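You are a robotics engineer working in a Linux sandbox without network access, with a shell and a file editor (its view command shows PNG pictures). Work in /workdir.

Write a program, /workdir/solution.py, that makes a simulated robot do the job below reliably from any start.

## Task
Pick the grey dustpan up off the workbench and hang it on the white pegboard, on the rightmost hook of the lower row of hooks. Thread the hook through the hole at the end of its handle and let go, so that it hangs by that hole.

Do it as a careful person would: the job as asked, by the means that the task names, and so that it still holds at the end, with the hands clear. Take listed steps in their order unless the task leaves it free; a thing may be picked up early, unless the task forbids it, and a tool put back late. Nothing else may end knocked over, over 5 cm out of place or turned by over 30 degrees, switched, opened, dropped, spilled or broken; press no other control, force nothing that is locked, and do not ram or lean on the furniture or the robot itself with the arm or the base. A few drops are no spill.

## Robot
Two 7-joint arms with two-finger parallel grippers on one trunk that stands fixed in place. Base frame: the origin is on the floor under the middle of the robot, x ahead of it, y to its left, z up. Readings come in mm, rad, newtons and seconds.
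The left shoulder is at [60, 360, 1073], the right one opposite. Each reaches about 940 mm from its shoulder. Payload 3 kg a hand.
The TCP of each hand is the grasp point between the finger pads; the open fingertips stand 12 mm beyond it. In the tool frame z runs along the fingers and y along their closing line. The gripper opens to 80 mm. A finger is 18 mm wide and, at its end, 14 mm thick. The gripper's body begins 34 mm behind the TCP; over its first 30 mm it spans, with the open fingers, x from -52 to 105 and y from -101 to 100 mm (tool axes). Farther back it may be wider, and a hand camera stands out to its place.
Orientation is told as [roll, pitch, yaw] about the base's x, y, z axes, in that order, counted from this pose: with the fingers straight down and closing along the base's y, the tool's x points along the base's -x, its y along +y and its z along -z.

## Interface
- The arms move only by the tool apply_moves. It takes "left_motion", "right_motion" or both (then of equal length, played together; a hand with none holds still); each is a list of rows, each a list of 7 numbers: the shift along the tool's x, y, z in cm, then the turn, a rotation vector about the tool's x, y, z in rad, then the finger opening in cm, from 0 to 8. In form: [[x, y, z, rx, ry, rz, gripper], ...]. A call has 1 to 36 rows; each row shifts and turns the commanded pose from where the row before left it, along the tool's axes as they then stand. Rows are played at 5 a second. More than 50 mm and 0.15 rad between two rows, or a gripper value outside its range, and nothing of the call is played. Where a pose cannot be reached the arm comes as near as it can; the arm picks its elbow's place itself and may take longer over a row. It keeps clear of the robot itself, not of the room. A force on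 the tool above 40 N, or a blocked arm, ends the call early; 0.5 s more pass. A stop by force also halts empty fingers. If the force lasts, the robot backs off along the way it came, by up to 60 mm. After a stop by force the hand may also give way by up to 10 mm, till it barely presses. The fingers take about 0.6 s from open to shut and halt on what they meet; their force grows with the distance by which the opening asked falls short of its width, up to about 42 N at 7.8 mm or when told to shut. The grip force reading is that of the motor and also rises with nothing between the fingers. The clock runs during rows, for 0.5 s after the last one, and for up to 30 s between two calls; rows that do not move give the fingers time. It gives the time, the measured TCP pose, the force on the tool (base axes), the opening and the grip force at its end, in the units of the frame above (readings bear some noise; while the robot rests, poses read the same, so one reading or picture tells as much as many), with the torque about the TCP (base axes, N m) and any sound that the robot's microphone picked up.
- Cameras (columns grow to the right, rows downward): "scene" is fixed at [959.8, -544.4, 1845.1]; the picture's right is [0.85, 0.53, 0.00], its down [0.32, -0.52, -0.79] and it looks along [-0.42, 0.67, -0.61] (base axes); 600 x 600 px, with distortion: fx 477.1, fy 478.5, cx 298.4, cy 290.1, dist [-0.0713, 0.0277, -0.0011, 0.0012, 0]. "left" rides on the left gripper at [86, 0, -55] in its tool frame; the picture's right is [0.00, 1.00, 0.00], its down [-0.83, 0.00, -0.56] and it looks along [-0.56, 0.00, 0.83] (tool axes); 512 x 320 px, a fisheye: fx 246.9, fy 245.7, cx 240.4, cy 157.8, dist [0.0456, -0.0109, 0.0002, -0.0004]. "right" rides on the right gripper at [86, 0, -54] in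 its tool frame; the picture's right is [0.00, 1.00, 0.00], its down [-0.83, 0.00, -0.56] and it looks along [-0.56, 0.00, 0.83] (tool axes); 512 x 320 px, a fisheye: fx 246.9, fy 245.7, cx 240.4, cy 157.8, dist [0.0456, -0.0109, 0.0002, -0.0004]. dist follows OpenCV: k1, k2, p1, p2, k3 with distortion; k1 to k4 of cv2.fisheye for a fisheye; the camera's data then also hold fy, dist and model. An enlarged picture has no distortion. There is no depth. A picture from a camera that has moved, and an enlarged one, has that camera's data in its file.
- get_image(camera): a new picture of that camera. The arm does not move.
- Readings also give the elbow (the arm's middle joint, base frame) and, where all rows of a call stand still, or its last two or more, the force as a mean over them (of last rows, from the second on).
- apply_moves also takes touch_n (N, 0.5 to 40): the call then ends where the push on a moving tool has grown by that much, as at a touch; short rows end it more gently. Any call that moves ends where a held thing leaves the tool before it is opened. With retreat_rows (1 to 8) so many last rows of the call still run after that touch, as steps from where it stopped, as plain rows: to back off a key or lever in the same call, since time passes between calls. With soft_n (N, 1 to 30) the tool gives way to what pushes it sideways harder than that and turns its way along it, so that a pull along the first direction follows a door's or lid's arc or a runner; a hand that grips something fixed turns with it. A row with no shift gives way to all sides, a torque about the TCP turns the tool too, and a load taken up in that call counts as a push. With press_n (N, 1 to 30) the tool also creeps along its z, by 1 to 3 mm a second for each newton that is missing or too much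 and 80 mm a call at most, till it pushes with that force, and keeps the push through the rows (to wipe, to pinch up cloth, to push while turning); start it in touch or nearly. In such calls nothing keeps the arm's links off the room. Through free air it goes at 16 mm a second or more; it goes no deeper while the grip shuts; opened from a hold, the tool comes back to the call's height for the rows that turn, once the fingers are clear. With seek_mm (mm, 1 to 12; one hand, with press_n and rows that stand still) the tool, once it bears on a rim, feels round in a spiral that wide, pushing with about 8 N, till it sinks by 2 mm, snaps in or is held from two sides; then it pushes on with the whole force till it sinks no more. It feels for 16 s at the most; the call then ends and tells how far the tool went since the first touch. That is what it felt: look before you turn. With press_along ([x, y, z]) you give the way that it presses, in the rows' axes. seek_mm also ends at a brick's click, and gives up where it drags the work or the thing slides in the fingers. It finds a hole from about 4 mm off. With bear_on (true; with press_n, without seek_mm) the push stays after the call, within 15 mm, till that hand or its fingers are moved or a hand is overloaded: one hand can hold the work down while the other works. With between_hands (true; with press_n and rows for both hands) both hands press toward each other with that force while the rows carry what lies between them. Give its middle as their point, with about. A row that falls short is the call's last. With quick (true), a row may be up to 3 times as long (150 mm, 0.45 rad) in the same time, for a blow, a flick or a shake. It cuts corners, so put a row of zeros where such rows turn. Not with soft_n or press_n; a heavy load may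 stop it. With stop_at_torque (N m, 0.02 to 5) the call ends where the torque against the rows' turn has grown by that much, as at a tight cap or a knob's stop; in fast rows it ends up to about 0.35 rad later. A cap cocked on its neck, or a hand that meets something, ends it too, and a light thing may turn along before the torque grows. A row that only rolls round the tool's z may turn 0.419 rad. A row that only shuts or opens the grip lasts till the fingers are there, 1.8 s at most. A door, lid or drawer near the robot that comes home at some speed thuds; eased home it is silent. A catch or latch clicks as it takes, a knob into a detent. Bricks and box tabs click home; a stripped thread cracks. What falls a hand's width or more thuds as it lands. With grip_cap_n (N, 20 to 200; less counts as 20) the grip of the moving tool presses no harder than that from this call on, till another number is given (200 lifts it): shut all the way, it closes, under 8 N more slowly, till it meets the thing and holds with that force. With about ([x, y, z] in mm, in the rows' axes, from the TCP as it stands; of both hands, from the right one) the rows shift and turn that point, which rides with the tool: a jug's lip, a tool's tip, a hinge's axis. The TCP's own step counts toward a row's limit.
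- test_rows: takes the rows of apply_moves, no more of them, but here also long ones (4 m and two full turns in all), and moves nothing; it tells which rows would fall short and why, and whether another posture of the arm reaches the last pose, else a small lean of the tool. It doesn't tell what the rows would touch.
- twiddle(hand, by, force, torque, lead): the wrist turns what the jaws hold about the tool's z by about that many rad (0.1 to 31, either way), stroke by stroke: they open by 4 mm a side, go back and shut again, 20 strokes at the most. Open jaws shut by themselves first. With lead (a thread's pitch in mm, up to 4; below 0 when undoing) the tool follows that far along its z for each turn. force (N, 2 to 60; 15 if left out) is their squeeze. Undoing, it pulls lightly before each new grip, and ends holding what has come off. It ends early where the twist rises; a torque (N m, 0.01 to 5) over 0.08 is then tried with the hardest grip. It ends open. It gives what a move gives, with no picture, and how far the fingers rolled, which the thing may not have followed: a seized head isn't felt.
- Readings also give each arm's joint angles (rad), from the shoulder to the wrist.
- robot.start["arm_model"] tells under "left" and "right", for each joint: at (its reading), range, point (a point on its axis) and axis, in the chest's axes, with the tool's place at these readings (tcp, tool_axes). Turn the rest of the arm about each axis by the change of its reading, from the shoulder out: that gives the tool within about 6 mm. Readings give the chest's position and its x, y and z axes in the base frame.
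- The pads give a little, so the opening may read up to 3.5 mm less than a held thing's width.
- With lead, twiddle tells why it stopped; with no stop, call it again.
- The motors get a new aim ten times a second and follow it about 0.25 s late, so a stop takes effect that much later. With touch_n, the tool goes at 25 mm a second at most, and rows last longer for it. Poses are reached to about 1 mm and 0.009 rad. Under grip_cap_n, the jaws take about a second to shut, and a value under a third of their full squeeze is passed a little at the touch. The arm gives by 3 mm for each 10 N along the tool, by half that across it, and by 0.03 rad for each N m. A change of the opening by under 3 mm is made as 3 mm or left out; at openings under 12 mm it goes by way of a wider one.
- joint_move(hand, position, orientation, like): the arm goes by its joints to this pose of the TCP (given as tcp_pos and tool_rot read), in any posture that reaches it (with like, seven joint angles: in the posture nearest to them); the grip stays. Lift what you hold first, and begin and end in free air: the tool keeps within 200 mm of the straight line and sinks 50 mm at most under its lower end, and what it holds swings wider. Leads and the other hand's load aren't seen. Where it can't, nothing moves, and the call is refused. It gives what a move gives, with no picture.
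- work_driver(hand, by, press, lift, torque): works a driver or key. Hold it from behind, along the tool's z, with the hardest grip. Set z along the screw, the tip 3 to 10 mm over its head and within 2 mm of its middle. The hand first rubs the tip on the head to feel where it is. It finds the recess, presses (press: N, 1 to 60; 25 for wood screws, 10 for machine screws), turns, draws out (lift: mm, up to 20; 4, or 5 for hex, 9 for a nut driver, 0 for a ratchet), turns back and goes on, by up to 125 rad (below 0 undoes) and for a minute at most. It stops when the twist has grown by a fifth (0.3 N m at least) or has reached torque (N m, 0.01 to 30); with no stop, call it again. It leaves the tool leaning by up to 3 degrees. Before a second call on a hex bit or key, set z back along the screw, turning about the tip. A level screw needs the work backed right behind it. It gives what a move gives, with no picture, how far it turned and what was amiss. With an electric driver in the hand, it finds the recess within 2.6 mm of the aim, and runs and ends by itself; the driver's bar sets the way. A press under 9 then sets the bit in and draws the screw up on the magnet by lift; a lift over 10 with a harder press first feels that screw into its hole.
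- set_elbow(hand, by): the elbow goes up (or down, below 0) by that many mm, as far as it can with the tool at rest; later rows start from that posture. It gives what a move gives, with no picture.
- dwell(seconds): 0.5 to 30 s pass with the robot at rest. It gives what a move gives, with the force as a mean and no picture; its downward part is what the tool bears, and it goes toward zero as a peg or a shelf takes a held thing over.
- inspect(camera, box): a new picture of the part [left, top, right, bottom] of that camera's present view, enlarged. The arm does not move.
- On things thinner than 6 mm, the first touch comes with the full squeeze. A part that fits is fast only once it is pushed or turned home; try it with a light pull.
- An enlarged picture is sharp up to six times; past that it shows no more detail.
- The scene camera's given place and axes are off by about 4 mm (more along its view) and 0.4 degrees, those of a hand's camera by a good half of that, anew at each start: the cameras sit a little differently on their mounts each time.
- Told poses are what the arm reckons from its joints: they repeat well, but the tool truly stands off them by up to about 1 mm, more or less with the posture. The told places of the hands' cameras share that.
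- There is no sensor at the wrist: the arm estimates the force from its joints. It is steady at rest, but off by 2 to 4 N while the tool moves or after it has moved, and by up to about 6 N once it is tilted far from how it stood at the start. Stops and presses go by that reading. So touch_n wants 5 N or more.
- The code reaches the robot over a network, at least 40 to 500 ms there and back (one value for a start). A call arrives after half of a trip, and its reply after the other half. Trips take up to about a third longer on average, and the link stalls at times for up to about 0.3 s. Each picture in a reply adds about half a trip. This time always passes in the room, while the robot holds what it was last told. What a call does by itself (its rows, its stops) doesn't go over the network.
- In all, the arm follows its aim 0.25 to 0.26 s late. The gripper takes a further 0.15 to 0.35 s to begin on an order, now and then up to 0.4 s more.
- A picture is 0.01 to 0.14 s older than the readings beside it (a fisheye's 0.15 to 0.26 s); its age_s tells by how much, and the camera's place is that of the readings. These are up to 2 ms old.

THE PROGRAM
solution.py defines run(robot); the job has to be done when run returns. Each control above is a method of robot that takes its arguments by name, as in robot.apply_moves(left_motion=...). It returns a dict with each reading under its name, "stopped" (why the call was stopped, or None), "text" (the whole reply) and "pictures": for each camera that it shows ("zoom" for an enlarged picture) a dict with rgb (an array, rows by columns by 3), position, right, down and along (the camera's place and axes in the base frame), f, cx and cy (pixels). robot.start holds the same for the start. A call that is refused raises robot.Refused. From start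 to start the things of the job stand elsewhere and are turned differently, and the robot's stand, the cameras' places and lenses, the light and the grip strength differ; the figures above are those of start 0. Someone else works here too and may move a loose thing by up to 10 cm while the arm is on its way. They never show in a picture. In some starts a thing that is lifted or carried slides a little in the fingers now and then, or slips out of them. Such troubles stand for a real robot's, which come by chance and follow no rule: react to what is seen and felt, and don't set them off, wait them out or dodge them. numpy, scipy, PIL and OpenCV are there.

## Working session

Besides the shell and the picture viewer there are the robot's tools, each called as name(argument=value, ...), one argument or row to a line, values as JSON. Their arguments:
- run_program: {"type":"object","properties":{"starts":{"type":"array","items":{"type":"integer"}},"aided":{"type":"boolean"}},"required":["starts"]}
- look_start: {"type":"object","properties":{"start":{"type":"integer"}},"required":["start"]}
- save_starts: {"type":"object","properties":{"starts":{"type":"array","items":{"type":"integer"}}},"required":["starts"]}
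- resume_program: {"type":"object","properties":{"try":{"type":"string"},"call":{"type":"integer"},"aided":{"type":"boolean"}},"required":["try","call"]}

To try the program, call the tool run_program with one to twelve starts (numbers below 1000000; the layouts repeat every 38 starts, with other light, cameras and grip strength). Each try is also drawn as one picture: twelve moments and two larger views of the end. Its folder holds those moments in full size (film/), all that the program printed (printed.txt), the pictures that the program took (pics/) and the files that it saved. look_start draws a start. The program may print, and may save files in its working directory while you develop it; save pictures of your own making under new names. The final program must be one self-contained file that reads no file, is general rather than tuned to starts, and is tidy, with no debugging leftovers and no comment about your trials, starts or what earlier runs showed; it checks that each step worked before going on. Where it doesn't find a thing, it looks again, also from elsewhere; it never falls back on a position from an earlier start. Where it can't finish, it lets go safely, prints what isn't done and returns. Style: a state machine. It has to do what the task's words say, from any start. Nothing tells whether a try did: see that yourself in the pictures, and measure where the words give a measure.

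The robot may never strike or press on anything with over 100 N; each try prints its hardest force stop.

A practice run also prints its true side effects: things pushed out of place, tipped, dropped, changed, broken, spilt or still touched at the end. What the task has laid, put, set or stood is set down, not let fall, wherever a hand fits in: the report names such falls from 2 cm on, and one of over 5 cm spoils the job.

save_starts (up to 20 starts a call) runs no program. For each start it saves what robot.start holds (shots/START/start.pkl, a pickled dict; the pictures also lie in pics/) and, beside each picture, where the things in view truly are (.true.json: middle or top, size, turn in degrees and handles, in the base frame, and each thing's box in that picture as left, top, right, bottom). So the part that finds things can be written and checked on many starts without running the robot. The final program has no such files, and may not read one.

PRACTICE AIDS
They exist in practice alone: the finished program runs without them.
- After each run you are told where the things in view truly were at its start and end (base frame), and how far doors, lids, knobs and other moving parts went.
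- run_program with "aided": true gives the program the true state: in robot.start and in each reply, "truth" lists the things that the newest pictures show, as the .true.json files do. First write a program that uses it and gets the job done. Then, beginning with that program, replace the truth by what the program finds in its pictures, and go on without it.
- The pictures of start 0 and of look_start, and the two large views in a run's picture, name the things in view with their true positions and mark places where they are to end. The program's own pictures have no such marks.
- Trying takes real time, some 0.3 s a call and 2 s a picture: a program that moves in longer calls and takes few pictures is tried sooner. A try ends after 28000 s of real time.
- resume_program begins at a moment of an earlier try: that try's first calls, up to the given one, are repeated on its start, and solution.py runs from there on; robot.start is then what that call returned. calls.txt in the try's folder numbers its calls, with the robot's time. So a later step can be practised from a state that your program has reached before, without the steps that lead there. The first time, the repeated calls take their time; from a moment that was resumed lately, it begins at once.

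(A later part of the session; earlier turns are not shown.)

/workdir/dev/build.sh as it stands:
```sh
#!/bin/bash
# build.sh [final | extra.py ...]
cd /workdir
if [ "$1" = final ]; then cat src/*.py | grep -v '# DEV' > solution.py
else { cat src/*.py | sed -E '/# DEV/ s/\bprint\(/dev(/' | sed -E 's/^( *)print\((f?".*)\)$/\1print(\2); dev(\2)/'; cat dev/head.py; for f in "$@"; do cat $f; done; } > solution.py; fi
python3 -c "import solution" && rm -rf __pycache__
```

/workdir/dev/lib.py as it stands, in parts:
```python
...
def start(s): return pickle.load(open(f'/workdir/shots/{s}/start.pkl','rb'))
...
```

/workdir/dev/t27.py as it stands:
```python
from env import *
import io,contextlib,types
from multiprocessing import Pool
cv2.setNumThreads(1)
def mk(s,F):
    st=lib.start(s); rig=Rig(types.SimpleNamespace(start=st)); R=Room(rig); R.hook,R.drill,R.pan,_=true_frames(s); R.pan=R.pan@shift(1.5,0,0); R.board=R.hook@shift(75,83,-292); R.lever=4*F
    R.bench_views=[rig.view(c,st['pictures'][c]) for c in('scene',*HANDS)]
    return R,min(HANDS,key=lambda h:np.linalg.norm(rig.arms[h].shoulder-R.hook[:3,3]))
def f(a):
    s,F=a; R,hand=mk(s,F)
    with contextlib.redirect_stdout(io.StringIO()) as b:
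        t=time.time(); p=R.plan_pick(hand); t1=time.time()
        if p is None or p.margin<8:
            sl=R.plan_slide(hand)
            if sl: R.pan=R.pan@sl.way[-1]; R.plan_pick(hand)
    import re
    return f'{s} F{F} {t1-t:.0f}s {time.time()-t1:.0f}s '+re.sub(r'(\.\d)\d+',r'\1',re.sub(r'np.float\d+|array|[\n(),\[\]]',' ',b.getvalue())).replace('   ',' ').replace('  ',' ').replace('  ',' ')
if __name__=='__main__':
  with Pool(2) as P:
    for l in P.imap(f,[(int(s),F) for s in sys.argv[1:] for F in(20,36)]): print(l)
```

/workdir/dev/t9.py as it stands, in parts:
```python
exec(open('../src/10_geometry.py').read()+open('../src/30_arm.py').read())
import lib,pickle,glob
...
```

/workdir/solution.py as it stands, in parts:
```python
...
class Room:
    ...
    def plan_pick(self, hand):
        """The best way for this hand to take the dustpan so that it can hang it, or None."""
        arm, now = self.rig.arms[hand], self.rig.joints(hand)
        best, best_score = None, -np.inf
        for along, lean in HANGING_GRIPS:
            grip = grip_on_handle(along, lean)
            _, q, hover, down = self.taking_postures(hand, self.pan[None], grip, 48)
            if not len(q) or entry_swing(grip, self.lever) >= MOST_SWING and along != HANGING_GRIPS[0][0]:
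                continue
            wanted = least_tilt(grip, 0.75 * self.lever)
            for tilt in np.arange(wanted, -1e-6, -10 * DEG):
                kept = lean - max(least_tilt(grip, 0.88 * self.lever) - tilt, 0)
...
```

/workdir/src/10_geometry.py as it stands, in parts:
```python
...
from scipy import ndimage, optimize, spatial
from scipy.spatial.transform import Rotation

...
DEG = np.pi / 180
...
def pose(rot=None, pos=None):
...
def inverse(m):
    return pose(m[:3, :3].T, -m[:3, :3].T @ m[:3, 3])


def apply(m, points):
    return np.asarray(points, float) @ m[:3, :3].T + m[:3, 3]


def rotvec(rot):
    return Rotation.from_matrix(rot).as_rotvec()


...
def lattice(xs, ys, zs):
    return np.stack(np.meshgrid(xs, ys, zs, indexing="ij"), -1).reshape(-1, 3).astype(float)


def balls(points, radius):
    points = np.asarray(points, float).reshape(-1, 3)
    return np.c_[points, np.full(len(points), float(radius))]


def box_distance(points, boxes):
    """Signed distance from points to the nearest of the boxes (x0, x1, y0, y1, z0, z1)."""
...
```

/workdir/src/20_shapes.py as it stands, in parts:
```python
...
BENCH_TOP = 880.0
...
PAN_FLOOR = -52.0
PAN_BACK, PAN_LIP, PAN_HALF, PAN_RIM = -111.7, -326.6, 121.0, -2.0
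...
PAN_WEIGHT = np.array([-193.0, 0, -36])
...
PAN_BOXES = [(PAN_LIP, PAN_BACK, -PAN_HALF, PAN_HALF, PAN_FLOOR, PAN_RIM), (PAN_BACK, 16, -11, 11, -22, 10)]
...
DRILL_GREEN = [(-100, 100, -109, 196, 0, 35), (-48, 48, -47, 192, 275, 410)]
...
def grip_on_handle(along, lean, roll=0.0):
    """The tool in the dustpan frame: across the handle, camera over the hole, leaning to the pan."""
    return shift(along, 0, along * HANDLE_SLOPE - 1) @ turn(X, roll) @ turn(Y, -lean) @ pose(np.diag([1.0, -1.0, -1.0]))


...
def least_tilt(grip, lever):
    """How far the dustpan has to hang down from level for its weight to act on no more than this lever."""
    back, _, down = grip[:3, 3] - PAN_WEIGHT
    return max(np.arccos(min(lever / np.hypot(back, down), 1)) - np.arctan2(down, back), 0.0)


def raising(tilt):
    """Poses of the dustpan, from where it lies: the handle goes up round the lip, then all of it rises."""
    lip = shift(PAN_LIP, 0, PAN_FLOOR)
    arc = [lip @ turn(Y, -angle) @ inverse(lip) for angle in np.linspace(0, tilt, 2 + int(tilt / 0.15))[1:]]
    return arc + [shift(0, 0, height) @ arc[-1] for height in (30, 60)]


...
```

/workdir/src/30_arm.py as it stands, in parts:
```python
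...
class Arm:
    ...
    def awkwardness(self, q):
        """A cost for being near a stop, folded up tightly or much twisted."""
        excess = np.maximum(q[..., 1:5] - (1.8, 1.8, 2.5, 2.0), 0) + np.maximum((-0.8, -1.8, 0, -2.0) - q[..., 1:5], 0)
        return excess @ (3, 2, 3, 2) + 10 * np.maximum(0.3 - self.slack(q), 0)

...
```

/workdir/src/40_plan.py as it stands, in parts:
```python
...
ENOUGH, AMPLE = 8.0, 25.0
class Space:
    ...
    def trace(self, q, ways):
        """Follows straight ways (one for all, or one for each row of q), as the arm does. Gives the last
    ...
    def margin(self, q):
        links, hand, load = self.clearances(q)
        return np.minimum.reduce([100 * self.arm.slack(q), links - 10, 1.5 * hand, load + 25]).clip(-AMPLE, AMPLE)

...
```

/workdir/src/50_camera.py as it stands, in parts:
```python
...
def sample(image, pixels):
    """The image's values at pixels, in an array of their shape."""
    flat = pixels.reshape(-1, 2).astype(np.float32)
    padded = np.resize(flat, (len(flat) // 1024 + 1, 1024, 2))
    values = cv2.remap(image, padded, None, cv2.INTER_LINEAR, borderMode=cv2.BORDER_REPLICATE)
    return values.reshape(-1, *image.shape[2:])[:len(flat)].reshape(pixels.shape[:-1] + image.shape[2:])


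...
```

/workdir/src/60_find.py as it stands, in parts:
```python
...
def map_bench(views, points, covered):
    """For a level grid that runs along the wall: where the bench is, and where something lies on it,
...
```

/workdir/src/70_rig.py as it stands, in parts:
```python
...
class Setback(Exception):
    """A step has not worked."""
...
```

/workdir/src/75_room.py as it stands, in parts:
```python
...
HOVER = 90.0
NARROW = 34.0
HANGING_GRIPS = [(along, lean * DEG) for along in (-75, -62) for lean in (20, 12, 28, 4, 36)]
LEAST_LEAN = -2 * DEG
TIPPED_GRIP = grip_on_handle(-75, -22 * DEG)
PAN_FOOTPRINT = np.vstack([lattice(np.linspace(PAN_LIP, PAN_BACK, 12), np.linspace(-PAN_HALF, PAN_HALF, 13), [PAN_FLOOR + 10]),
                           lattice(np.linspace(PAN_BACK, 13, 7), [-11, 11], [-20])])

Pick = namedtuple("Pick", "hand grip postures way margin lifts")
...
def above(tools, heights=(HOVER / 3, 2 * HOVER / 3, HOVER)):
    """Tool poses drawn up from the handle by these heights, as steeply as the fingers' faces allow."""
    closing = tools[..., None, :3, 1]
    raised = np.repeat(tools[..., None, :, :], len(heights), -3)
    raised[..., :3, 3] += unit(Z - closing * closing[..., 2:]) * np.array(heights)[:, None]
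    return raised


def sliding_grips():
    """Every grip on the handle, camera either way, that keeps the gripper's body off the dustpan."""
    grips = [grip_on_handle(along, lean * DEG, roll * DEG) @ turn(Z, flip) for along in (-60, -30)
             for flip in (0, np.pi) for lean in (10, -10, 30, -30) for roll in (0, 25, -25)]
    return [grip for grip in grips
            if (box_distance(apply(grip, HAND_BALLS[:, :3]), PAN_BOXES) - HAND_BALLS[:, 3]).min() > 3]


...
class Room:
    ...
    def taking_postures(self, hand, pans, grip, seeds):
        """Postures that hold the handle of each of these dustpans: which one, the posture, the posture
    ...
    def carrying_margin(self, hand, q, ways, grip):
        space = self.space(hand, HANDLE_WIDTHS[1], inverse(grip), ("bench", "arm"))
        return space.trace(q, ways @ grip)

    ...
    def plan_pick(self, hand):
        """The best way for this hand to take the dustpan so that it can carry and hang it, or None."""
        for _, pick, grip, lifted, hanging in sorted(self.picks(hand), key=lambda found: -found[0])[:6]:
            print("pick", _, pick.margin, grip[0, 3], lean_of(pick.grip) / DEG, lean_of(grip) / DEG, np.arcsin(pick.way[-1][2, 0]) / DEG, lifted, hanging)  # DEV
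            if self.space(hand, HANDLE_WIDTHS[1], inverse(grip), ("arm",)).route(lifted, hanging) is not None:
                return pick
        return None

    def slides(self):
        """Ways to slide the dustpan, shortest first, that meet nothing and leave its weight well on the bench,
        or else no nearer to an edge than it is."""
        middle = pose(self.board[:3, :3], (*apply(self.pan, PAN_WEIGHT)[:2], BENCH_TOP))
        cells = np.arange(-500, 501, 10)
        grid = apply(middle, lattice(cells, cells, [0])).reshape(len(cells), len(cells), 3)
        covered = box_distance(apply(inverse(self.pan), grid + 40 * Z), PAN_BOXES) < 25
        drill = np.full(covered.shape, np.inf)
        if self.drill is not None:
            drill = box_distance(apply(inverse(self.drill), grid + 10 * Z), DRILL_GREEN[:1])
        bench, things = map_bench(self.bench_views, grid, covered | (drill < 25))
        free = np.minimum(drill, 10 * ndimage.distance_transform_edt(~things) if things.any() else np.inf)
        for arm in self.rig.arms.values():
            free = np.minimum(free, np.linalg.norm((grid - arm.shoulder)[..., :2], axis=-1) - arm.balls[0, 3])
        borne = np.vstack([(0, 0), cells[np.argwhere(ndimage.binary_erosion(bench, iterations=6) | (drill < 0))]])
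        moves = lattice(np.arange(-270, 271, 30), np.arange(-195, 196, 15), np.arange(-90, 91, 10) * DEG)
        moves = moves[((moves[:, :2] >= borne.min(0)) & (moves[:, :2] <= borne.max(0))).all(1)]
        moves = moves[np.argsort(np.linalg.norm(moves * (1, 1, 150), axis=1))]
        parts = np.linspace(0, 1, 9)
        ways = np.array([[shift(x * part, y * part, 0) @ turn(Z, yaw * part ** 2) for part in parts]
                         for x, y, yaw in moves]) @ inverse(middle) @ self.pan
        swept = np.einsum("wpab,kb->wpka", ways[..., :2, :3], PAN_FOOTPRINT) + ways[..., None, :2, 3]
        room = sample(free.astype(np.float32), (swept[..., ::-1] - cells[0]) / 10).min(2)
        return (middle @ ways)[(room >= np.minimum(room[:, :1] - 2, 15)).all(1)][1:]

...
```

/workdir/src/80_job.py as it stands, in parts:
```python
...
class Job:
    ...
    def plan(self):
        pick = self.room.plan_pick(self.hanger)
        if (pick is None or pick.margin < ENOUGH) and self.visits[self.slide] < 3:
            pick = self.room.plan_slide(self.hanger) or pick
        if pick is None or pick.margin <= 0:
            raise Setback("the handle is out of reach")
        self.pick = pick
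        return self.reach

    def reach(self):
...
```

```bash
cd /workdir && python3 - <<'EOF'
p='src/10_geometry.py'; s=open(p).read()
s=s.replace("from scipy.spatial.transform import Rotation","from scipy.sparse.csgraph import dijkstra\nfrom scipy.spatial.transform import Rotation")
open(p,'w').write(s)
p='src/75_room.py'; s=open(p).read()
s=s.replace('''PAN_FOOTPRINT = np.vstack([lattice(np.linspace(PAN_LIP, PAN_BACK, 12), np.linspace(-PAN_HALF, PAN_HALF, 13), [PAN_FLOOR + 10]),
                           lattice(np.linspace(PAN_BACK, 13, 7), [-11, 11], [-20])])
''','''PAN_FOOTPRINT = np.vstack([lattice([PAN_LIP, PAN_BACK], np.linspace(-PAN_HALF, PAN_HALF, 17), [0]),
                           lattice(np.linspace(PAN_LIP, PAN_BACK, 15), [-PAN_HALF, PAN_HALF], [0]),
                           lattice(np.linspace(PAN_BACK, 13, 9), [-11, 11], [0])])
''')
a=s.index('    def slides(self):')
s=s[:a]+'''    def map_round_pan(self, middle, cells):
        """For a grid round the dustpan's weight: the distance to the nearest other thing, and the cells that
        are sure to bear the dustpan."""
        grid = apply(middle, lattice(cells, cells, [0])).reshape(len(cells), len(cells), 3)
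        covered = box_distance(apply(inverse(self.pan), grid + 40 * Z), PAN_BOXES) < 25
        drill = np.full(covered.shape, np.inf)
        if self.drill is not None:
            drill = box_distance(apply(inverse(self.drill), grid + 10 * Z), DRILL_GREEN[:1])
        bench, things = map_bench(self.bench_views, grid, covered | (drill < 25))
        free = np.minimum(drill, CELL * ndimage.distance_transform_edt(~things) if things.any() else np.inf)
        for arm in self.rig.arms.values():
            free = np.minimum(free, np.linalg.norm((grid - arm.shoulder)[..., :2], axis=-1) - arm.balls[0, 3])
        return free.astype(np.float32), cells[np.argwhere(ndimage.binary_erosion(bench, iterations=6) | (drill < 0))]

    def slides(self):
        """The poses that the dustpan can be slid to, meeting nothing and with its weight well on the bench or
        no nearer to an edge than it is. For each, the length of the way and the pose before it on the way."""
        middle = pose(self.board[:3, :3], (*apply(self.pan, PAN_WEIGHT)[:2], BENCH_TOP))
        cells = np.arange(-500, 501, CELL)
        free, borne = self.map_round_pan(middle, cells)
        borne = np.vstack([borne, (0, 0)]).clip(-270, 270)
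        moves = lattice(*(np.arange(low, high + 1, CELL) for low, high in zip(borne.min(0), borne.max(0))),
                        np.arange(-18, 19) * CELL)
        pans = np.tile(np.eye(4), (len(moves), 1, 1))
        pans[:, :3, :3] = Rotation.from_rotvec(np.outer(moves[:, 2] / PAN_HALF, Z)).as_matrix()
        pans[:, :2, 3] = moves[:, :2]
        pans = pans @ inverse(middle) @ self.pan
        outlines = PAN_FOOTPRINT @ pans[:, 1::-1, :3].transpose(0, 2, 1) + pans[:, None, 1::-1, 3]
        room = sample(free, (outlines - cells[0]) / CELL).min(1)
        allowed = room >= min(room[~moves.any(1)][0] - 2, 15)
        tree = spatial.cKDTree(moves[allowed])
        joins = tree.sparse_distance_matrix(tree, 1.8 * CELL, output_type="coo_matrix")
        return middle @ pans[allowed], *dijkstra(joins, indices=tree.query((0, 0, 0))[1], return_predecessors=True)

    def plan_slide(self, hanger):
        """A way for either hand to slide the dustpan to where the hanging hand takes it well, or None."""
        pans, lengths, before = self.slides()
        ends = np.flatnonzero(before >= 0)
        if not len(ends):
            return None
        ends = np.random.default_rng(0).permutation(ends)[:500]
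        grip = grip_on_handle(*HANGING_GRIPS[0])
        index, q, _, down = self.taking_postures(hanger, pans[ends], grip, 6)
        if not len(q):
            return None
        lifted = pans[ends[index], None] @ raising(least_tilt(grip, 0.88 * self.lever))
        worth = np.full(len(ends), -AMPLE)
        np.maximum.at(worth, index, np.minimum(self.carrying_margin(hanger, q, lifted, grip)[1], down))
        starts = [(hand, grip, *self.taking_postures(hand, self.pan[None], grip, 12)[1:])
                  for hand in (hanger, other(hanger)) for grip in sliding_grips()]
        starts = sorted((start for start in starts if len(start[4])), key=lambda start: -start[4].max())[:10]
        best, best_score = None, ENOUGH
        for i in np.argsort(lengths[ends] / 40 - worth)[:6]:
            way = [ends[i]]
            while before[way[-1]] >= 0:
                way.append(before[way[-1]])
            way = pans[way[:-1:2][::-1]]
            for hand, grip, q, hover, down in starts:
                space = self.space(hand, NARROW, None, ("bench", "pan", "arm"))
                along = space.trace(q, [*way @ grip, *above(way[-1] @ grip)])[1]
                score = np.minimum(np.minimum(down, along) + 4, worth[i]) - 0.7 * space.arm.awkwardness(hover)
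                if score.max() > best_score:
                    best_score = score.max() + 1
                    best = Pick(hand, grip, hover[[score.argmax()]], inverse(self.pan) @ way, score.max(), False)
        print("slide", (before >= 0).sum(), worth.max(), best and (best.hand, best.margin, best.grip[:3], apply(best.way[-1], PAN_WEIGHT) - PAN_WEIGHT, rotvec(best.way[-1][:3, :3]) / DEG))  # DEV
        return best
'''
s=s.replace("NARROW = 34.0\n","NARROW = 34.0\nCELL = 10\n")
open(p,'w').write(s)
EOF
cd dev;  OMP_NUM_THREADS=1 python3 t27.py 8 17 24 26 36
```

```text
8 F20 0s 5s slide 466 16.4 'right' 14.4 -0.9 -0. -0.1 -30.  -0. 1. 0. 0.  0.1 0. -0.9 -3.7 -33.2 106.7 -0.  0. 0. -14.2 pick 11.1 16.4 -75.0 19.9 19.9 46.9 1.0 -0.3 -0.5 2.3 -0.8 2.1 -0.6 1.6 -0.4 -1.0 1.8 -1.3 0.6 -2.3 
8 F36 0s 10s slide 466 16.4 'right' 14.4 -0.9 -0. -0.1 -30.  -0. 1. 0. 0.  0.1 0. -0.9 -3.7 -33.2 106.7 -0.  0. 0. -14.2 pick 8.8 14.7 -75.0 19.9 19.9 13.7 0.7 -0.7 -0.6 2.7 -0.8 1.6 -0.6 1.7 -0.4 -1.0 1.6 -0.8 1.0 -2.6 
17 F20 2s 0s pick -2.9 8.2 -75.0 4.0 4.0 46.9 0.8 -1.0 -0.1 2.7 -0.9 1.7 -1.1 0.6 0.0 -0.3 1.4 -0.3 0.7 -2.8 
17 F36 2s 0s pick 2.3 15.5 -75.0 4.0 4.0 3.7 0.7 -1.1 -0.9 2.8 -1. 1.3 -1.4 0.5 0.3 -0.2 0.9 -0.0 1.3 -3.0 
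24 F20 1s 8s slide 2323 25.0 'left' 11.5 0.8 0. -0.5 -30.  -0.2 -0.9 -0.3 0.  -0.4 0.4 -0.7 -3.7 -28.0 14.5 0. 0. 0. 4.7 pick 29.2 25.0 -75.0 19.9 19.9 46.9 1.1 0.3 -0.2 1.5 -0.9 1.7 -1.0 0.9 -0.4 -0.7 1.9 -1.4 1.1 -1.6 
24 F36 1s 7s slide 2323 25.0 'left' 11.5 0.8 0. -0.5 -30.  -0.2 -0.9 -0.3 0.  -0.4 0.4 -0.7 -3.7 -28.0 14.5 0. 0. 0. 4.7 pick 30.1 25.0 -75.0 19.9 19.9 13.7 0.7 0.2 -0.1 1.9 -0.6 1.1 -1.1 0.5 -0.2 -0.4 1.6 -0.8 1.2 -1.9 
26 F20 0s 8s slide 2689 25.0 'left' 25.0 -0.9 -0. 0.1 -60.  0.0 0.9 0.4 0.  -0.1 0.4 -0.8 -6.5  3.1 -179.9 0. 0. 0. 0. pick 22.1 23.5 -75.0 19.9 19.9 46.9 0.2 0.4 0.6 1.6 0.9 1.3 1.2 0.0 -0.4 0.3 1.9 -1.0 1.2 -1.5 
26 F36 0s 7s slide 2689 25.0 'left' 25.0 -0.9 -0. 0.1 -60.  0.0 0.9 0.4 0.  -0.1 0.4 -0.8 -6.5 1.4 -79.9 0. 0. 0. 0. pick 23.2 25.0 -75.0 19.9 19.9 13.7 0.9 0.8 0.1 1. 0.5 1.2 1.6 0.7 -0.3 -0.1 1.6 -0.8 1.6 -1.6 
36 F20 1s 4s pick -12.0 2.8 -75.0 4.0 4.0 46.9 0.9 -0.9 -0.0 2.7 -0.8 1.8 -1.0 0.8 -0. -0.4 1.5 -0.5 0.7 -2.6 slide 1794 16.8 None 
36 F36 2s 4s pick -12.1 5.7 -75.0 4.0 4.0 3.7 0.7 -1.2 -0.9 2.9 -0.9 1.4 -1.4 0.7 0.1 -0.3 1.1 -0.1 1.3 -2.9 slide 1794 21.6 None 
```

```bash
cd /workdir && python3 - <<'EOF'
p='src/75_room.py'; s=open(p).read()
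s=s.replace("best, best_score = None, ENOUGH","best, best_score = None, -np.inf")
s=s.replace('''                score = np.minimum(np.minimum(down, along) + 4, worth[i]) - 0.7 * space.arm.awkwardness(hover)
                if score.max() > best_score:
                    best_score = score.max() + 1
                    best = Pick(hand, grip, hover[[score.argmax()]], inverse(self.pan) @ way, score.max(), False)
''','''                margin = np.minimum(np.minimum(down, along), worth[i])
                score = margin + 0.2 * worth[i] - 0.7 * space.arm.awkwardness(hover)
                if score.max() > best_score:
                    best_score, row = score.max() + 1, score.argmax()
                    best = Pick(hand, grip, hover[[row]], inverse(self.pan) @ way, margin[row], False)
''')
open(p,'w').write(s)
p='src/80_job.py'; s=open(p).read()
s=s.replace('''        pick = self.room.plan_pick(self.hanger)
        if (pick is None or pick.margin < ENOUGH) and self.visits[self.slide] < 3:
            pick = self.room.plan_slide(self.hanger) or pick
        if pick is None or pick.margin <= 0:
            raise Setback("the handle is out of reach")
        self.pick = pick
        return self.reach
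''','''        picks = [self.room.plan_pick(self.hanger)]
        if not picks[0] or picks[0].margin < ENOUGH and self.visits[self.slide] < 2:
            picks.append(self.room.plan_slide(self.hanger))
        picks = [pick for pick in picks if pick and pick.margin > 0]
        if not picks:
            raise Setback("the handle is out of reach")
        self.pick = max(picks, key=lambda pick: pick.margin)
        return self.reach
''')
open(p,'w').write(s)
EOF
cd dev;  OMP_NUM_THREADS=1 python3 t27.py 36; cd ..; dev/build.sh; cat dev/head.py
```

```text
36 F20 2s 6s pick -12.0 2.8 -75.0 4.0 4.0 46.9 0.9 -0.9 -0.0 2.7 -0.8 1.8 -1.0 0.8 -0. -0.4 1.5 -0.5 0.7 -2.6 slide 1794 16.8 'right' 4.7 0.9 0. 0.1 -60.  0. -1. 0. 0.  0.1 0. -0.9 -6.5 -9.0 102.5 0.  0. 0. -42.6 pick 14.6 20.6 -75.0 36.0 21.8 26.9 0.7 -0.2 -0.1 2.4 -0.6 1.9 -0.5 0.6 -0.0 -0.2 1.7 -0.9 0.3 -2.3 
36 F36 2s 6s pick -12.1 5.7 -75.0 4.0 4.0 3.7 0.7 -1.2 -0.9 2.9 -0.9 1.4 -1.4 0.7 0.1 -0.3 1.1 -0.1 1.3 -2.9 slide 1794 21.6 'right' 4.7 0.9 0. 0.1 -60.  0. -1. 0. 0.  0.1 0. -0.9 -6.5 -9.0 102.5 0.  0. 0. -42.6 pick 13.5 18.4 -75.0 28.0 28.0 13.7 1.0 -0.5 -0.6 2.6 -0.7 1.7 -0.4 0.9 -0.0 -0.5 1.6 -0.5 0.7 -2.6 


def dev(*parts):
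    import re
    text = " ".join(str(p) for p in parts)
    text = re.sub(r"np\.float\d+|array|[(),\n]", " ", text)
    text = re.sub(r" +", " ", re.sub(r"(\.\d\d)\d+", r"\1", text))
    with open("log.txt", "a") as f:
        f.write(text + "\n")
```

run_program(
  starts=[8,17,24,26,36,0],
)

```text
start 8: the program ran to its end; ended at 317 s after 203 calls; force stops 0; side effects: none; picture: runs/025_start8/film.png
truly, at the start (base frame, mm): dustpan middle [275.0, -419.0, 912.0], turned 83.0 degrees; bottom right pegboard hook top [819.0, -168.0, 1403.0], turned -90.0 degrees; borer switch middle [450.0, -578.0, 1200.0], turned to -12.0 degrees (shut -12.0, open 12.0); borer feed lever middle [463.0, -683.0, 1298.0], turned to -0.0 degrees (shut 0.0, open 80.0); borer spindle middle [500.0, -600.0, 1110.0], slid to -0.0 (shut 0.0, open 55.0)
truly, at the end (base frame, mm): dustpan middle [800.0, -193.0, 1243.0], turned -146.0 degrees; bottom right pegboard hook top [819.0, -168.0, 1403.0], turned -90.0 degrees; borer switch middle [450.0, -578.0, 1200.0], turned to -12.0 degrees (shut -12.0, open 12.0); borer feed lever middle [463.0, -683.0, 1298.0], turned to -0.0 degrees (shut 0.0, open 80.0); first aid cabinet door middle [201.0, 656.0, 1650.0], turned to 0.0 degrees (shut 0.0, open 105.0); forty millimetre screws drawer middle [315.0, 715.0, 1286.0], slid to 0.0 (shut 0.0, open 125.0); thirty millimetre wood screw middle [219.0, 699.0, 1277.0], turned 115.0 degrees; thirty millimetre wood screw middle [229.0, 708.0, 1277.0], turned -69.0 degrees; fifty millimetre screws drawer middle [430.0, 715.0, 1286.0], slid to 0.0 (shut 0.0, open 125.0); thirty millimetre screws drawer middle [200.0, 715.0, 1286.0], slid to 0.0 (shut 0.0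, open 125.0); nuts drawer middle [315.0, 715.0, 1224.0], slid to 0.0 (shut 0.0, open 125.0); wing nuts drawer middle [430.0, 715.0, 1224.0], slid to 0.0 (shut 0.0, open 125.0); joining bolts drawer middle [200.0, 715.0, 1224.0], slid to -0.0 (shut 0.0, open 125.0); borer spindle middle [500.0, -600.0, 1110.0], slid to -0.0 (shut 0.0, open 55.0); plinth clips drawer middle [315.0, 715.0, 1162.0], slid to -0.0 (shut 0.0, open 125.0); twenty-five millimetre screws drawer middle [85.0, 715.0, 1286.0], slid to -0.0 (shut 0.0, open 125.0)
truly, parts that move: borer switch turns from -12 (shut) to 12 (open) degrees: -12 at the start, -12 to -12 on the way, -12 at the end; borer feed lever turns from 0 (shut) to 80 (open) degrees: -0 at the start, -0 to -0 on the way, -0 at the end; borer spindle slides from 0 (shut) to 55 (open) mm: -0 at the start, -0 to -0 on the way, -0 at the end; first aid cabinet door turns from 0 (shut) to 105 (open) degrees: 0 at the start, 0 to 0 on the way, 0 at the end; forty millimetre screws drawer slides from 0 (shut) to 125 (open) mm: 0 at the start, 0 to 0 on the way, 0 at the end; fifty millimetre screws drawer slides from 0 (shut) to 125 (open) mm: 0 at the start, 0 to 0 on the way, 0 at the end; thirty millimetre screws drawer slides from 0 (shut) to 125 (open) mm: 0 at the start, 0 to 0 on the way, 0 at the end; nuts drawer slides from 0 (shut) to 125 (open) mm: 0 at the start, 0 to 0 on the way, 0 at the end
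lift: the dustpan slipped out of the fingers
lift: the dustpan slipped out of the fingers
lift: the dustpan slipped out of the fingers
Done: the dustpan hangs by its hole on the rightmost hook of the lower row.

start 17: the program ran to its end; ended at 179 s after 120 calls; force stops 0; side effects: none; picture: runs/025_start17/film.png
truly, at the start (base frame, mm): dustpan middle [339.0, -386.0, 912.0], turned 113.0 degrees; bottom right pegboard hook top [869.0, -118.0, 1403.0], turned -90.0 degrees; borer switch middle [500.0, -528.0, 1200.0], turned to -12.0 degrees (shut -12.0, open 12.0); borer feed lever middle [513.0, -633.0, 1298.0], turned to -0.0 degrees (shut 0.0, open 80.0)
truly, at the end (base frame, mm): dustpan middle [849.0, -142.0, 1243.0], turned -157.0 degrees; bottom right pegboard hook top [869.0, -118.0, 1403.0], turned -90.0 degrees; borer feed lever middle [513.0, -633.0, 1298.0], turned to -0.0 degrees (shut 0.0, open 80.0); borer switch middle [500.0, -528.0, 1200.0], turned to -12.0 degrees (shut -12.0, open 12.0); first aid cabinet door middle [251.0, 706.0, 1650.0], turned to 0.0 degrees (shut 0.0, open 105.0); forty millimetre screws drawer middle [365.0, 765.0, 1286.0], slid to 0.0 (shut 0.0, open 125.0); thirty millimetre screws drawer middle [250.0, 765.0, 1286.0], slid to 0.0 (shut 0.0, open 125.0); borer spindle middle [550.0, -550.0, 1110.0], slid to -0.0 (shut 0.0, open 55.0); fifty millimetre screws drawer middle [480.0, 765.0, 1286.0], slid to 0.0 (shut 0.0, open 125.0); nuts drawer middle [365.0, 765.0, 1224.0], slid to 0.0 (shut 0.0, open 125.0); joining bolts drawer middle [250.0, 765.0, 1224.0], slid to -0.0 (shut 0.0, open 125.0); twenty-five millimetre screws drawer middle [135.0, 765.0, 1286.0], slid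 to -0.0 (shut 0.0, open 125.0)
truly, parts that move: borer switch turns from -12 (shut) to 12 (open) degrees: -12 at the start, -12 to -12 on the way, -12 at the end; borer feed lever turns from 0 (shut) to 80 (open) degrees: -0 at the start, -0 to -0 on the way, -0 at the end; first aid cabinet door turns from 0 (shut) to 105 (open) degrees: 0 at the start, 0 to 0 on the way, 0 at the end; forty millimetre screws drawer slides from 0 (shut) to 125 (open) mm: 0 at the start, 0 to 0 on the way, 0 at the end; thirty millimetre screws drawer slides from 0 (shut) to 125 (open) mm: 0 at the start, 0 to 0 on the way, 0 at the end; fifty millimetre screws drawer slides from 0 (shut) to 125 (open) mm: 0 at the start, 0 to 0 on the way, 0 at the end; nuts drawer slides from 0 (shut) to 125 (open) mm: 0 at the start, 0 to 0 on the way, 0 at the end; joining bolts drawer slides from 0 (shut) to 125 (open) mm: -0 at the start, -0 to -0 on the way, -0 at the end
Done: the dustpan hangs by its hole on the rightmost hook of the lower row.

start 24: the program ran to its end; ended at 342 s after 200 calls; force stops 0; side effects: none; picture: runs/025_start24/film.png
truly, at the start (base frame, mm): dustpan middle [566.0, 19.0, 912.0], turned -126.0 degrees; bottom right pegboard hook top [698.0, 602.0, 1403.0], turned -45.0 degrees
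truly, at the end (base frame, mm): dustpan middle [571.0, 15.0, 912.0], turned -123.0 degrees; bottom right pegboard hook top [698.0, 602.0, 1403.0], turned -45.0 degrees; borer spindle middle [778.0, 71.0, 1110.0], slid to -0.0 (shut 0.0, open 55.0); borer switch middle [727.0, 51.0, 1200.0], turned to -12.0 degrees (shut -12.0, open 12.0); borer feed lever middle [810.0, -14.0, 1298.0], turned to -0.0 degrees (shut 0.0, open 80.0); door offcut middle [757.0, -191.0, 907.0], turned -41.0 degrees; door offcut middle [757.0, -191.0, 889.0], turned -45.0 degrees
truly, parts that move: borer switch turns from -12 (shut) to 12 (open) degrees: -12 at the start, -12 to -12 on the way, -12 at the end; borer feed lever turns from 0 (shut) to 80 (open) degrees: -0 at the start, -0 to -0 on the way, -0 at the end; borer spindle slides from 0 (shut) to 55 (open) mm: -0 at the start, -0 to -0 on the way, -0 at the end
grasp: the fingers did not close on the handle
grasp: the dustpan is no longer where it was
grasp: the dustpan is no longer where it was
grasp: the dustpan is no longer where it was
grasp: the dustpan is no longer where it was
grasp: the dustpan is no longer where it was
grasp: the dustpan is no longer where it was
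grasp: the dustpan is no longer where it was
Not done: the dustpan is not hung on its hook, as the dustpan is no longer where it was.

start 26: the program ran to its end; ended at 373 s after 206 calls; force stops 0; side effects: none; picture: runs/025_start26/film.png
truly, at the start (base frame, mm): dustpan middle [517.0, -362.0, 912.0], turned 44.0 degrees; bottom right pegboard hook top [627.0, 390.0, 1403.0], turned -45.0 degrees; borer switch middle [656.0, -161.0, 1200.0], turned to -12.0 degrees (shut -12.0, open 12.0)
truly, at the end (base frame, mm): dustpan middle [519.0, -367.0, 912.0], turned 39.0 degrees; bottom right pegboard hook top [627.0, 390.0, 1403.0], turned -45.0 degrees; borer switch middle [656.0, -161.0, 1200.0], turned to -12.0 degrees (shut -12.0, open 12.0); borer spindle middle [707.0, -141.0, 1110.0], slid to -0.0 (shut 0.0, open 55.0); door offcut middle [803.0, -520.0, 907.0], turned -41.0 degrees; door offcut middle [803.0, -520.0, 889.0], turned -45.0 degrees
truly, parts that move: borer switch turns from -12 (shut) to 12 (open) degrees: -12 at the start, -12 to -12 on the way, -12 at the end; borer feed lever turns from 0 (shut) to 80 (open) degrees: -0 at the start, -0 to -0 on the way, -0 at the end; borer spindle slides from 0 (shut) to 55 (open) mm: -0 at the start, -0 to -0 on the way, -0 at the end
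grasp: the fingers did not close on the handle
grasp: the fingers did not close on the handle
grasp: the fingers did not close on the handle
grasp: the fingers did not close on the handle
grasp: the fingers did not close on the handle
grasp: the fingers did not close on the handle
grasp: the fingers did not close on the handle
grasp: the fingers did not close on the handle
Not done: the dustpan is not hung on its hook, as the fingers did not close on the handle.

start 36: the program ran to its end; ended at 212 s after 139 calls; force stops 0; side effects: none; picture: runs/025_start36/film.png
truly, at the start (base frame, mm): dustpan middle [311.0, -347.0, 912.0], turned 114.0 degrees; bottom right pegboard hook top [819.0, -69.0, 1403.0], turned -90.0 degrees; borer switch middle [450.0, -478.0, 1200.0], turned to -12.0 degrees (shut -12.0, open 12.0); borer feed lever middle [463.0, -583.0, 1298.0], turned to -0.0 degrees (shut 0.0, open 80.0); borer spindle middle [500.0, -500.0, 1110.0], slid to -0.0 (shut 0.0, open 55.0)
truly, at the end (base frame, mm): dustpan middle [798.0, -93.0, 1243.0], turned -155.0 degrees; bottom right pegboard hook top [819.0, -69.0, 1403.0], turned -90.0 degrees; borer feed lever middle [463.0, -583.0, 1298.0], turned to -0.0 degrees (shut 0.0, open 80.0); borer switch middle [450.0, -478.0, 1200.0], turned to -12.0 degrees (shut -12.0, open 12.0); borer spindle middle [500.0, -500.0, 1110.0], slid to -0.0 (shut 0.0, open 55.0); forty millimetre screws drawer middle [315.0, 814.0, 1286.0], slid to 0.0 (shut 0.0, open 125.0)
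truly, parts that move: borer switch turns from -12 (shut) to 12 (open) degrees: -12 at the start, -12 to -12 on the way, -12 at the end; borer feed lever turns from 0 (shut) to 80 (open) degrees: -0 at the start, -0 to -0 on the way, -0 at the end; borer spindle slides from 0 (shut) to 55 (open) mm: -0 at the start, -0 to -0 on the way, -0 at the end; first aid cabinet door turns from 0 (shut) to 105 (open) degrees: 0 at the start, 0 to 0 on the way, 0 at the end; forty millimetre screws drawer slides from 0 (shut) to 125 (open) mm: 0 at the start, 0 to 0 on the way, 0 at the end
grasp: the fingers met something at the handle
Done: the dustpan hangs by its hole on the rightmost hook of the lower row.

start 0: the program ran to its end; ended at 176 s after 117 calls; force stops 0; side effects: none; picture: runs/025_start0/film.png
truly, at the start (base frame, mm): dustpan middle [494.0, -1.0, 912.0], turned 106.0 degrees; bottom right pegboard hook top [698.0, 602.0, 1403.0], turned -45.0 degrees
truly, at the end (base frame, mm): dustpan middle [701.0, 570.0, 1244.0], turned -107.0 degrees; bottom right pegboard hook top [698.0, 602.0, 1403.0], turned -45.0 degrees
truly, parts that move: borer switch turns from -12 (shut) to 12 (open) degrees: -12 at the start, -12 to -12 on the way, -12 at the end; borer feed lever turns from 0 (shut) to 80 (open) degrees: -0 at the start, -0 to -0 on the way, -0 at the end; borer spindle slides from 0 (shut) to 55 (open) mm: -0 at the start, -0 to -0 on the way, -0 at the end
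Done: the dustpan hangs by its hole on the rightmost hook of the lower row.
```

```bash
cd /workdir/runs && ls 025_start24 && for s in 24 26; do echo "#### $s"; cut -c1-200 025_start$s/log.txt | sed -n '/== plan/,$p' | head -50; done; grep -n -i "width" 025_start26/calls.txt | head -3; head -c 1500 025_start26/calls.txt
```

```text
calls.txt
film
film.png
log.txt
pics
printed.txt
solution.py
#### 24
== plan 62.2
slide 1468 25.0 'left' 13.02 [[ 0.98 0. -0.17 -30. ] [ -0.07 -0.91 -0.42 0. ] [ -0.16 0.42 -0.89 -3.79]] [-29.64 4.66 0. ] [0. 0. 9.47] 
== reach 62.2
lying [0.58 0.59]
moved 7.76 0.00 
== grasp 81.6
lying [0.46 0.59]
moved 1.96 0.00 
grasp: the fingers did not close on the handle
== recover 93.9
== seek_pan 103.7
[ [0.45 0.61 0.75] [0.28 0.29 0.27] [0.31 0.24 0.39] ]
== plan 104.8
slide 4908 25.0 'left' 2.68 [[ 0.87 0. -0.5 -30. ] [ -0.21 -0.91 -0.37 0. ] [ -0.45 0.42 -0.78 -3.79]] [-35.19 27.6 0. ] [ 0. 0. -0.] 
== reach 104.8
lying [0.48 0.52]
moved 3.96 0.00 
== grasp 118.4
lying [0.36 0.46]
grasp: the dustpan is no longer where it was
== recover 125.4
== seek_pan 135.0
[ [0.44 0.64 0.74] [0.28 0.27 0.27] ]
== plan 136.1
slide 1077 25.0 'left' 3.15 [[ 0.87 0. -0.5 -30. ] [ -0.21 -0.91 -0.37 0. ] [ -0.45 0.42 -0.78 -3.79]] [-39.18 8.06 0. ] [0. 0. 9.47] 
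== reach 136.1
lying [0.46 0.49]
moved 1.65 0.00 
== grasp 151.2
lying [0.34 0.43]
grasp: the dustpan is no longer where it was
== recover 158.0
== seek_pan 168.0
[ [0.44 0.64 0.74] [0.28 0.28 0.28] [0.31 0.23 0.38] ]
== plan 169.1
slide 1033 25.0 'left' 2.89 [[ 0.87 0. -0.5 -30. ] [ -0.21 -0.91 -0.37 0. ] [ -0.45 0.42 -0.78 -3.79]] [-45.02 29.55 0. ] [ 0. 0. 18.94] 
== reach 169.1
lying [0.49 0.52]
moved 4.01 0.00 
== grasp 186.9
lying [0.37 0.45]
grasp: the dustpan is no longer where it was
== recover 193.4
== seek_pan 203.3
[ [0.44 0.65 0.74] [0.29 0.28 0.27] ]
== plan 204.4
slide 1044 25.0 'left' 3.05 [[ 0.87 0. -0.5 -30. ] [ -0.21 -0.91 -0.37 0. ] [ -0.45 0.42 -0.78 -3.79]] [-46.99 19.8 0. ] [ 0. 0. 23.68] 
== reach 204.4
lying [0.45 0.5 ]
moved 3.11 0.00 
#### 26
== plan 55.3
slide 2041 25.0 'left' 25.0 [[ -0.98 -0. 0.17 -60. ] [ 0.07 0.91 0.42 0. ] [ -0.16 0.42 -0.89 -6.58]] [ 1.15 -79.99 0. ] [ 0. 0. -0.] 
== reach 55.3
lying [0.67 0.74]
moved 6.91 0.00 
== grasp 74.3
lying [0.53 0.69]
moved 1.65 0.00 
grasp: the fingers did not close on the handle
== recover 88.3
== seek_pan 99.6
[ [0.66 0.54 0.61] [0.24 0. 0.33] [0.34 0.71 0.15] [0.22 0.16 0.18] [0.17 0.23 0.19] ]
== plan 100.8
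slide 2620 25.0 'left' 25.0 [[ -0.98 -0. 0.17 -60. ] [ 0.07 0.91 0.42 0. ] [ -0.16 0.42 -0.89 -6.58]] [ 2.99 -79.94 0. ] [0. 0. 0.] 
== reach 100.8
lying [0.67 0.74]
moved 7.33 0.00 
== grasp 115.3
lying [0.56 0.71]
moved 1.44 0.00 
grasp: the fingers did not close on the handle
== recover 128.9
== seek_pan 139.0
[ [0.71 0.52 0.55] [0.31 0.76 0.15] [0.29 0. 0.21] [0.19 0.23 0.29] [0.24 0. 0.33] ]
== plan 140.2
slide 9691 25.0 'left' 25.0 [[ -0.98 -0. 0.17 -60. ] [ 0.07 0.91 0.42 0. ] [ -0.16 0.42 -0.89 -6.58]] [ 25.26 -78.5 0. ] [ 0. 0. -4.74] 
== reach 140.2
lying [0.67 0.73]
moved 7.53 0.00 
== grasp 154.0
lying [0.56 0.72]
moved 1.72 0.00 
grasp: the fingers did not close on the handle
== recover 167.6
== seek_pan 177.9
[ [0.7 0.52 0.55] [0.32 0.46 0.12] [0.21 0.21 0.29] [0.32 0. 0.19] [0.31 0.46 0.26] ]
== plan 179.2
slide 10959 25.0 'left' 25.0 [[ -0.98 -0. 0.17 -60. ] [ 0.07 0.91 0.42 0. ] [ -0.16 0.42 -0.89 -6.58]] [ 35.97 -67.13 0. ] [ 0. 0. -9.47] 
== reach 179.2
lying [0.68 0.73]
moved 7.77 0.00 
== grasp 193.8
lying [0.57 0.72]
moved 1.65 0.00 
grasp: the fingers did not close on the handle
== recover 207.2
== seek_pan 217.1
[ [0.66 0.53 0.57] [0.26 0.49 0.13] [0.2 0.22 0.29] [0.31 0. 0.18] [0.28 0.52 0.26] ]
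== plan 218.3
slide 10417 25.0 'left' 25.0 [[ -0.98 -0. 0.17 -60. ] [ 0.07 0.91 0.42 0. ] [ -0.16 0.42 -0.89 -6.58]] [ 26.14 -67.95 0. ] [ 0. 0. -14.21] 
1 6.0 s apply_moves
2 7.2 s dwell
3 7.4 s inspect
4 7.8 s inspect
5 8.1 s inspect
6 9.8 s joint_move
7 11.1 s joint_move
8 14.0 s apply_moves
9 16.4 s apply_moves
10 17.8 s joint_move
11 19.2 s joint_move
12 20.4 s dwell
13 20.6 s inspect
14 21.0 s inspect
15 21.3 s inspect
16 23.2 s joint_move
17 24.4 s dwell
18 24.6 s inspect
19 25.0 s inspect
20 25.3 s inspect
21 29.1 s joint_move
22 30.8 s joint_move
23 32.4 s joint_move
24 34.0 s joint_move
25 35.6 s joint_move
26 36.8 s dwell
27 37.1 s get_image
28 37.4 s inspect
29 39.6 s joint_move
30 41.1 s joint_move
31 42.6 s joint_move
32 44.0 s joint_move
33 45.2 s dwell
34 45.4 s get_image
35 46.0 s inspect
36 48.7 s joint_move
37 50.1 s joint_move
38 52.1 s joint_move
39 54.1 s joint_move
40 55.3 s dwell
41 55.6 s get_image
42 55.9 s inspect
43 63.6 s apply_moves
44 66.4 s joint_move
45 67.7 s joint_move
46 70.0 s joint_move
47 71.7 s joint_move
48 73.0 s joint_move
49 74.3 s dwell
50 74.5 s get_image
51 74.8 s inspect
52 77.5 s apply_moves
53 80.6 s apply_moves
54 81.8 s dwell
55 82.0 s get_image
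56 82.4 s inspect
57 85.0 s apply_moves
58 88.3 s apply_moves
59 91.0 s apply_moves
60 95.3 s apply_moves
61 97.8 s apply_moves
62 99.6 s dwell
63 100.8 s dwell
64 101.0 s get_image
65 101.4 s get_image
66 101.7 s get_image
67 113.1 s apply_moves
68 114.1 s joint_move
69 115.3 s dwell
70 115.5 s get_image
71 115.9 s inspect
72 118.8 s apply_moves
73 121.9 s apply_moves
74 123.1 s dwell
75 123.3 s get_image
76 123.7 s inspect
77 126.3 
```

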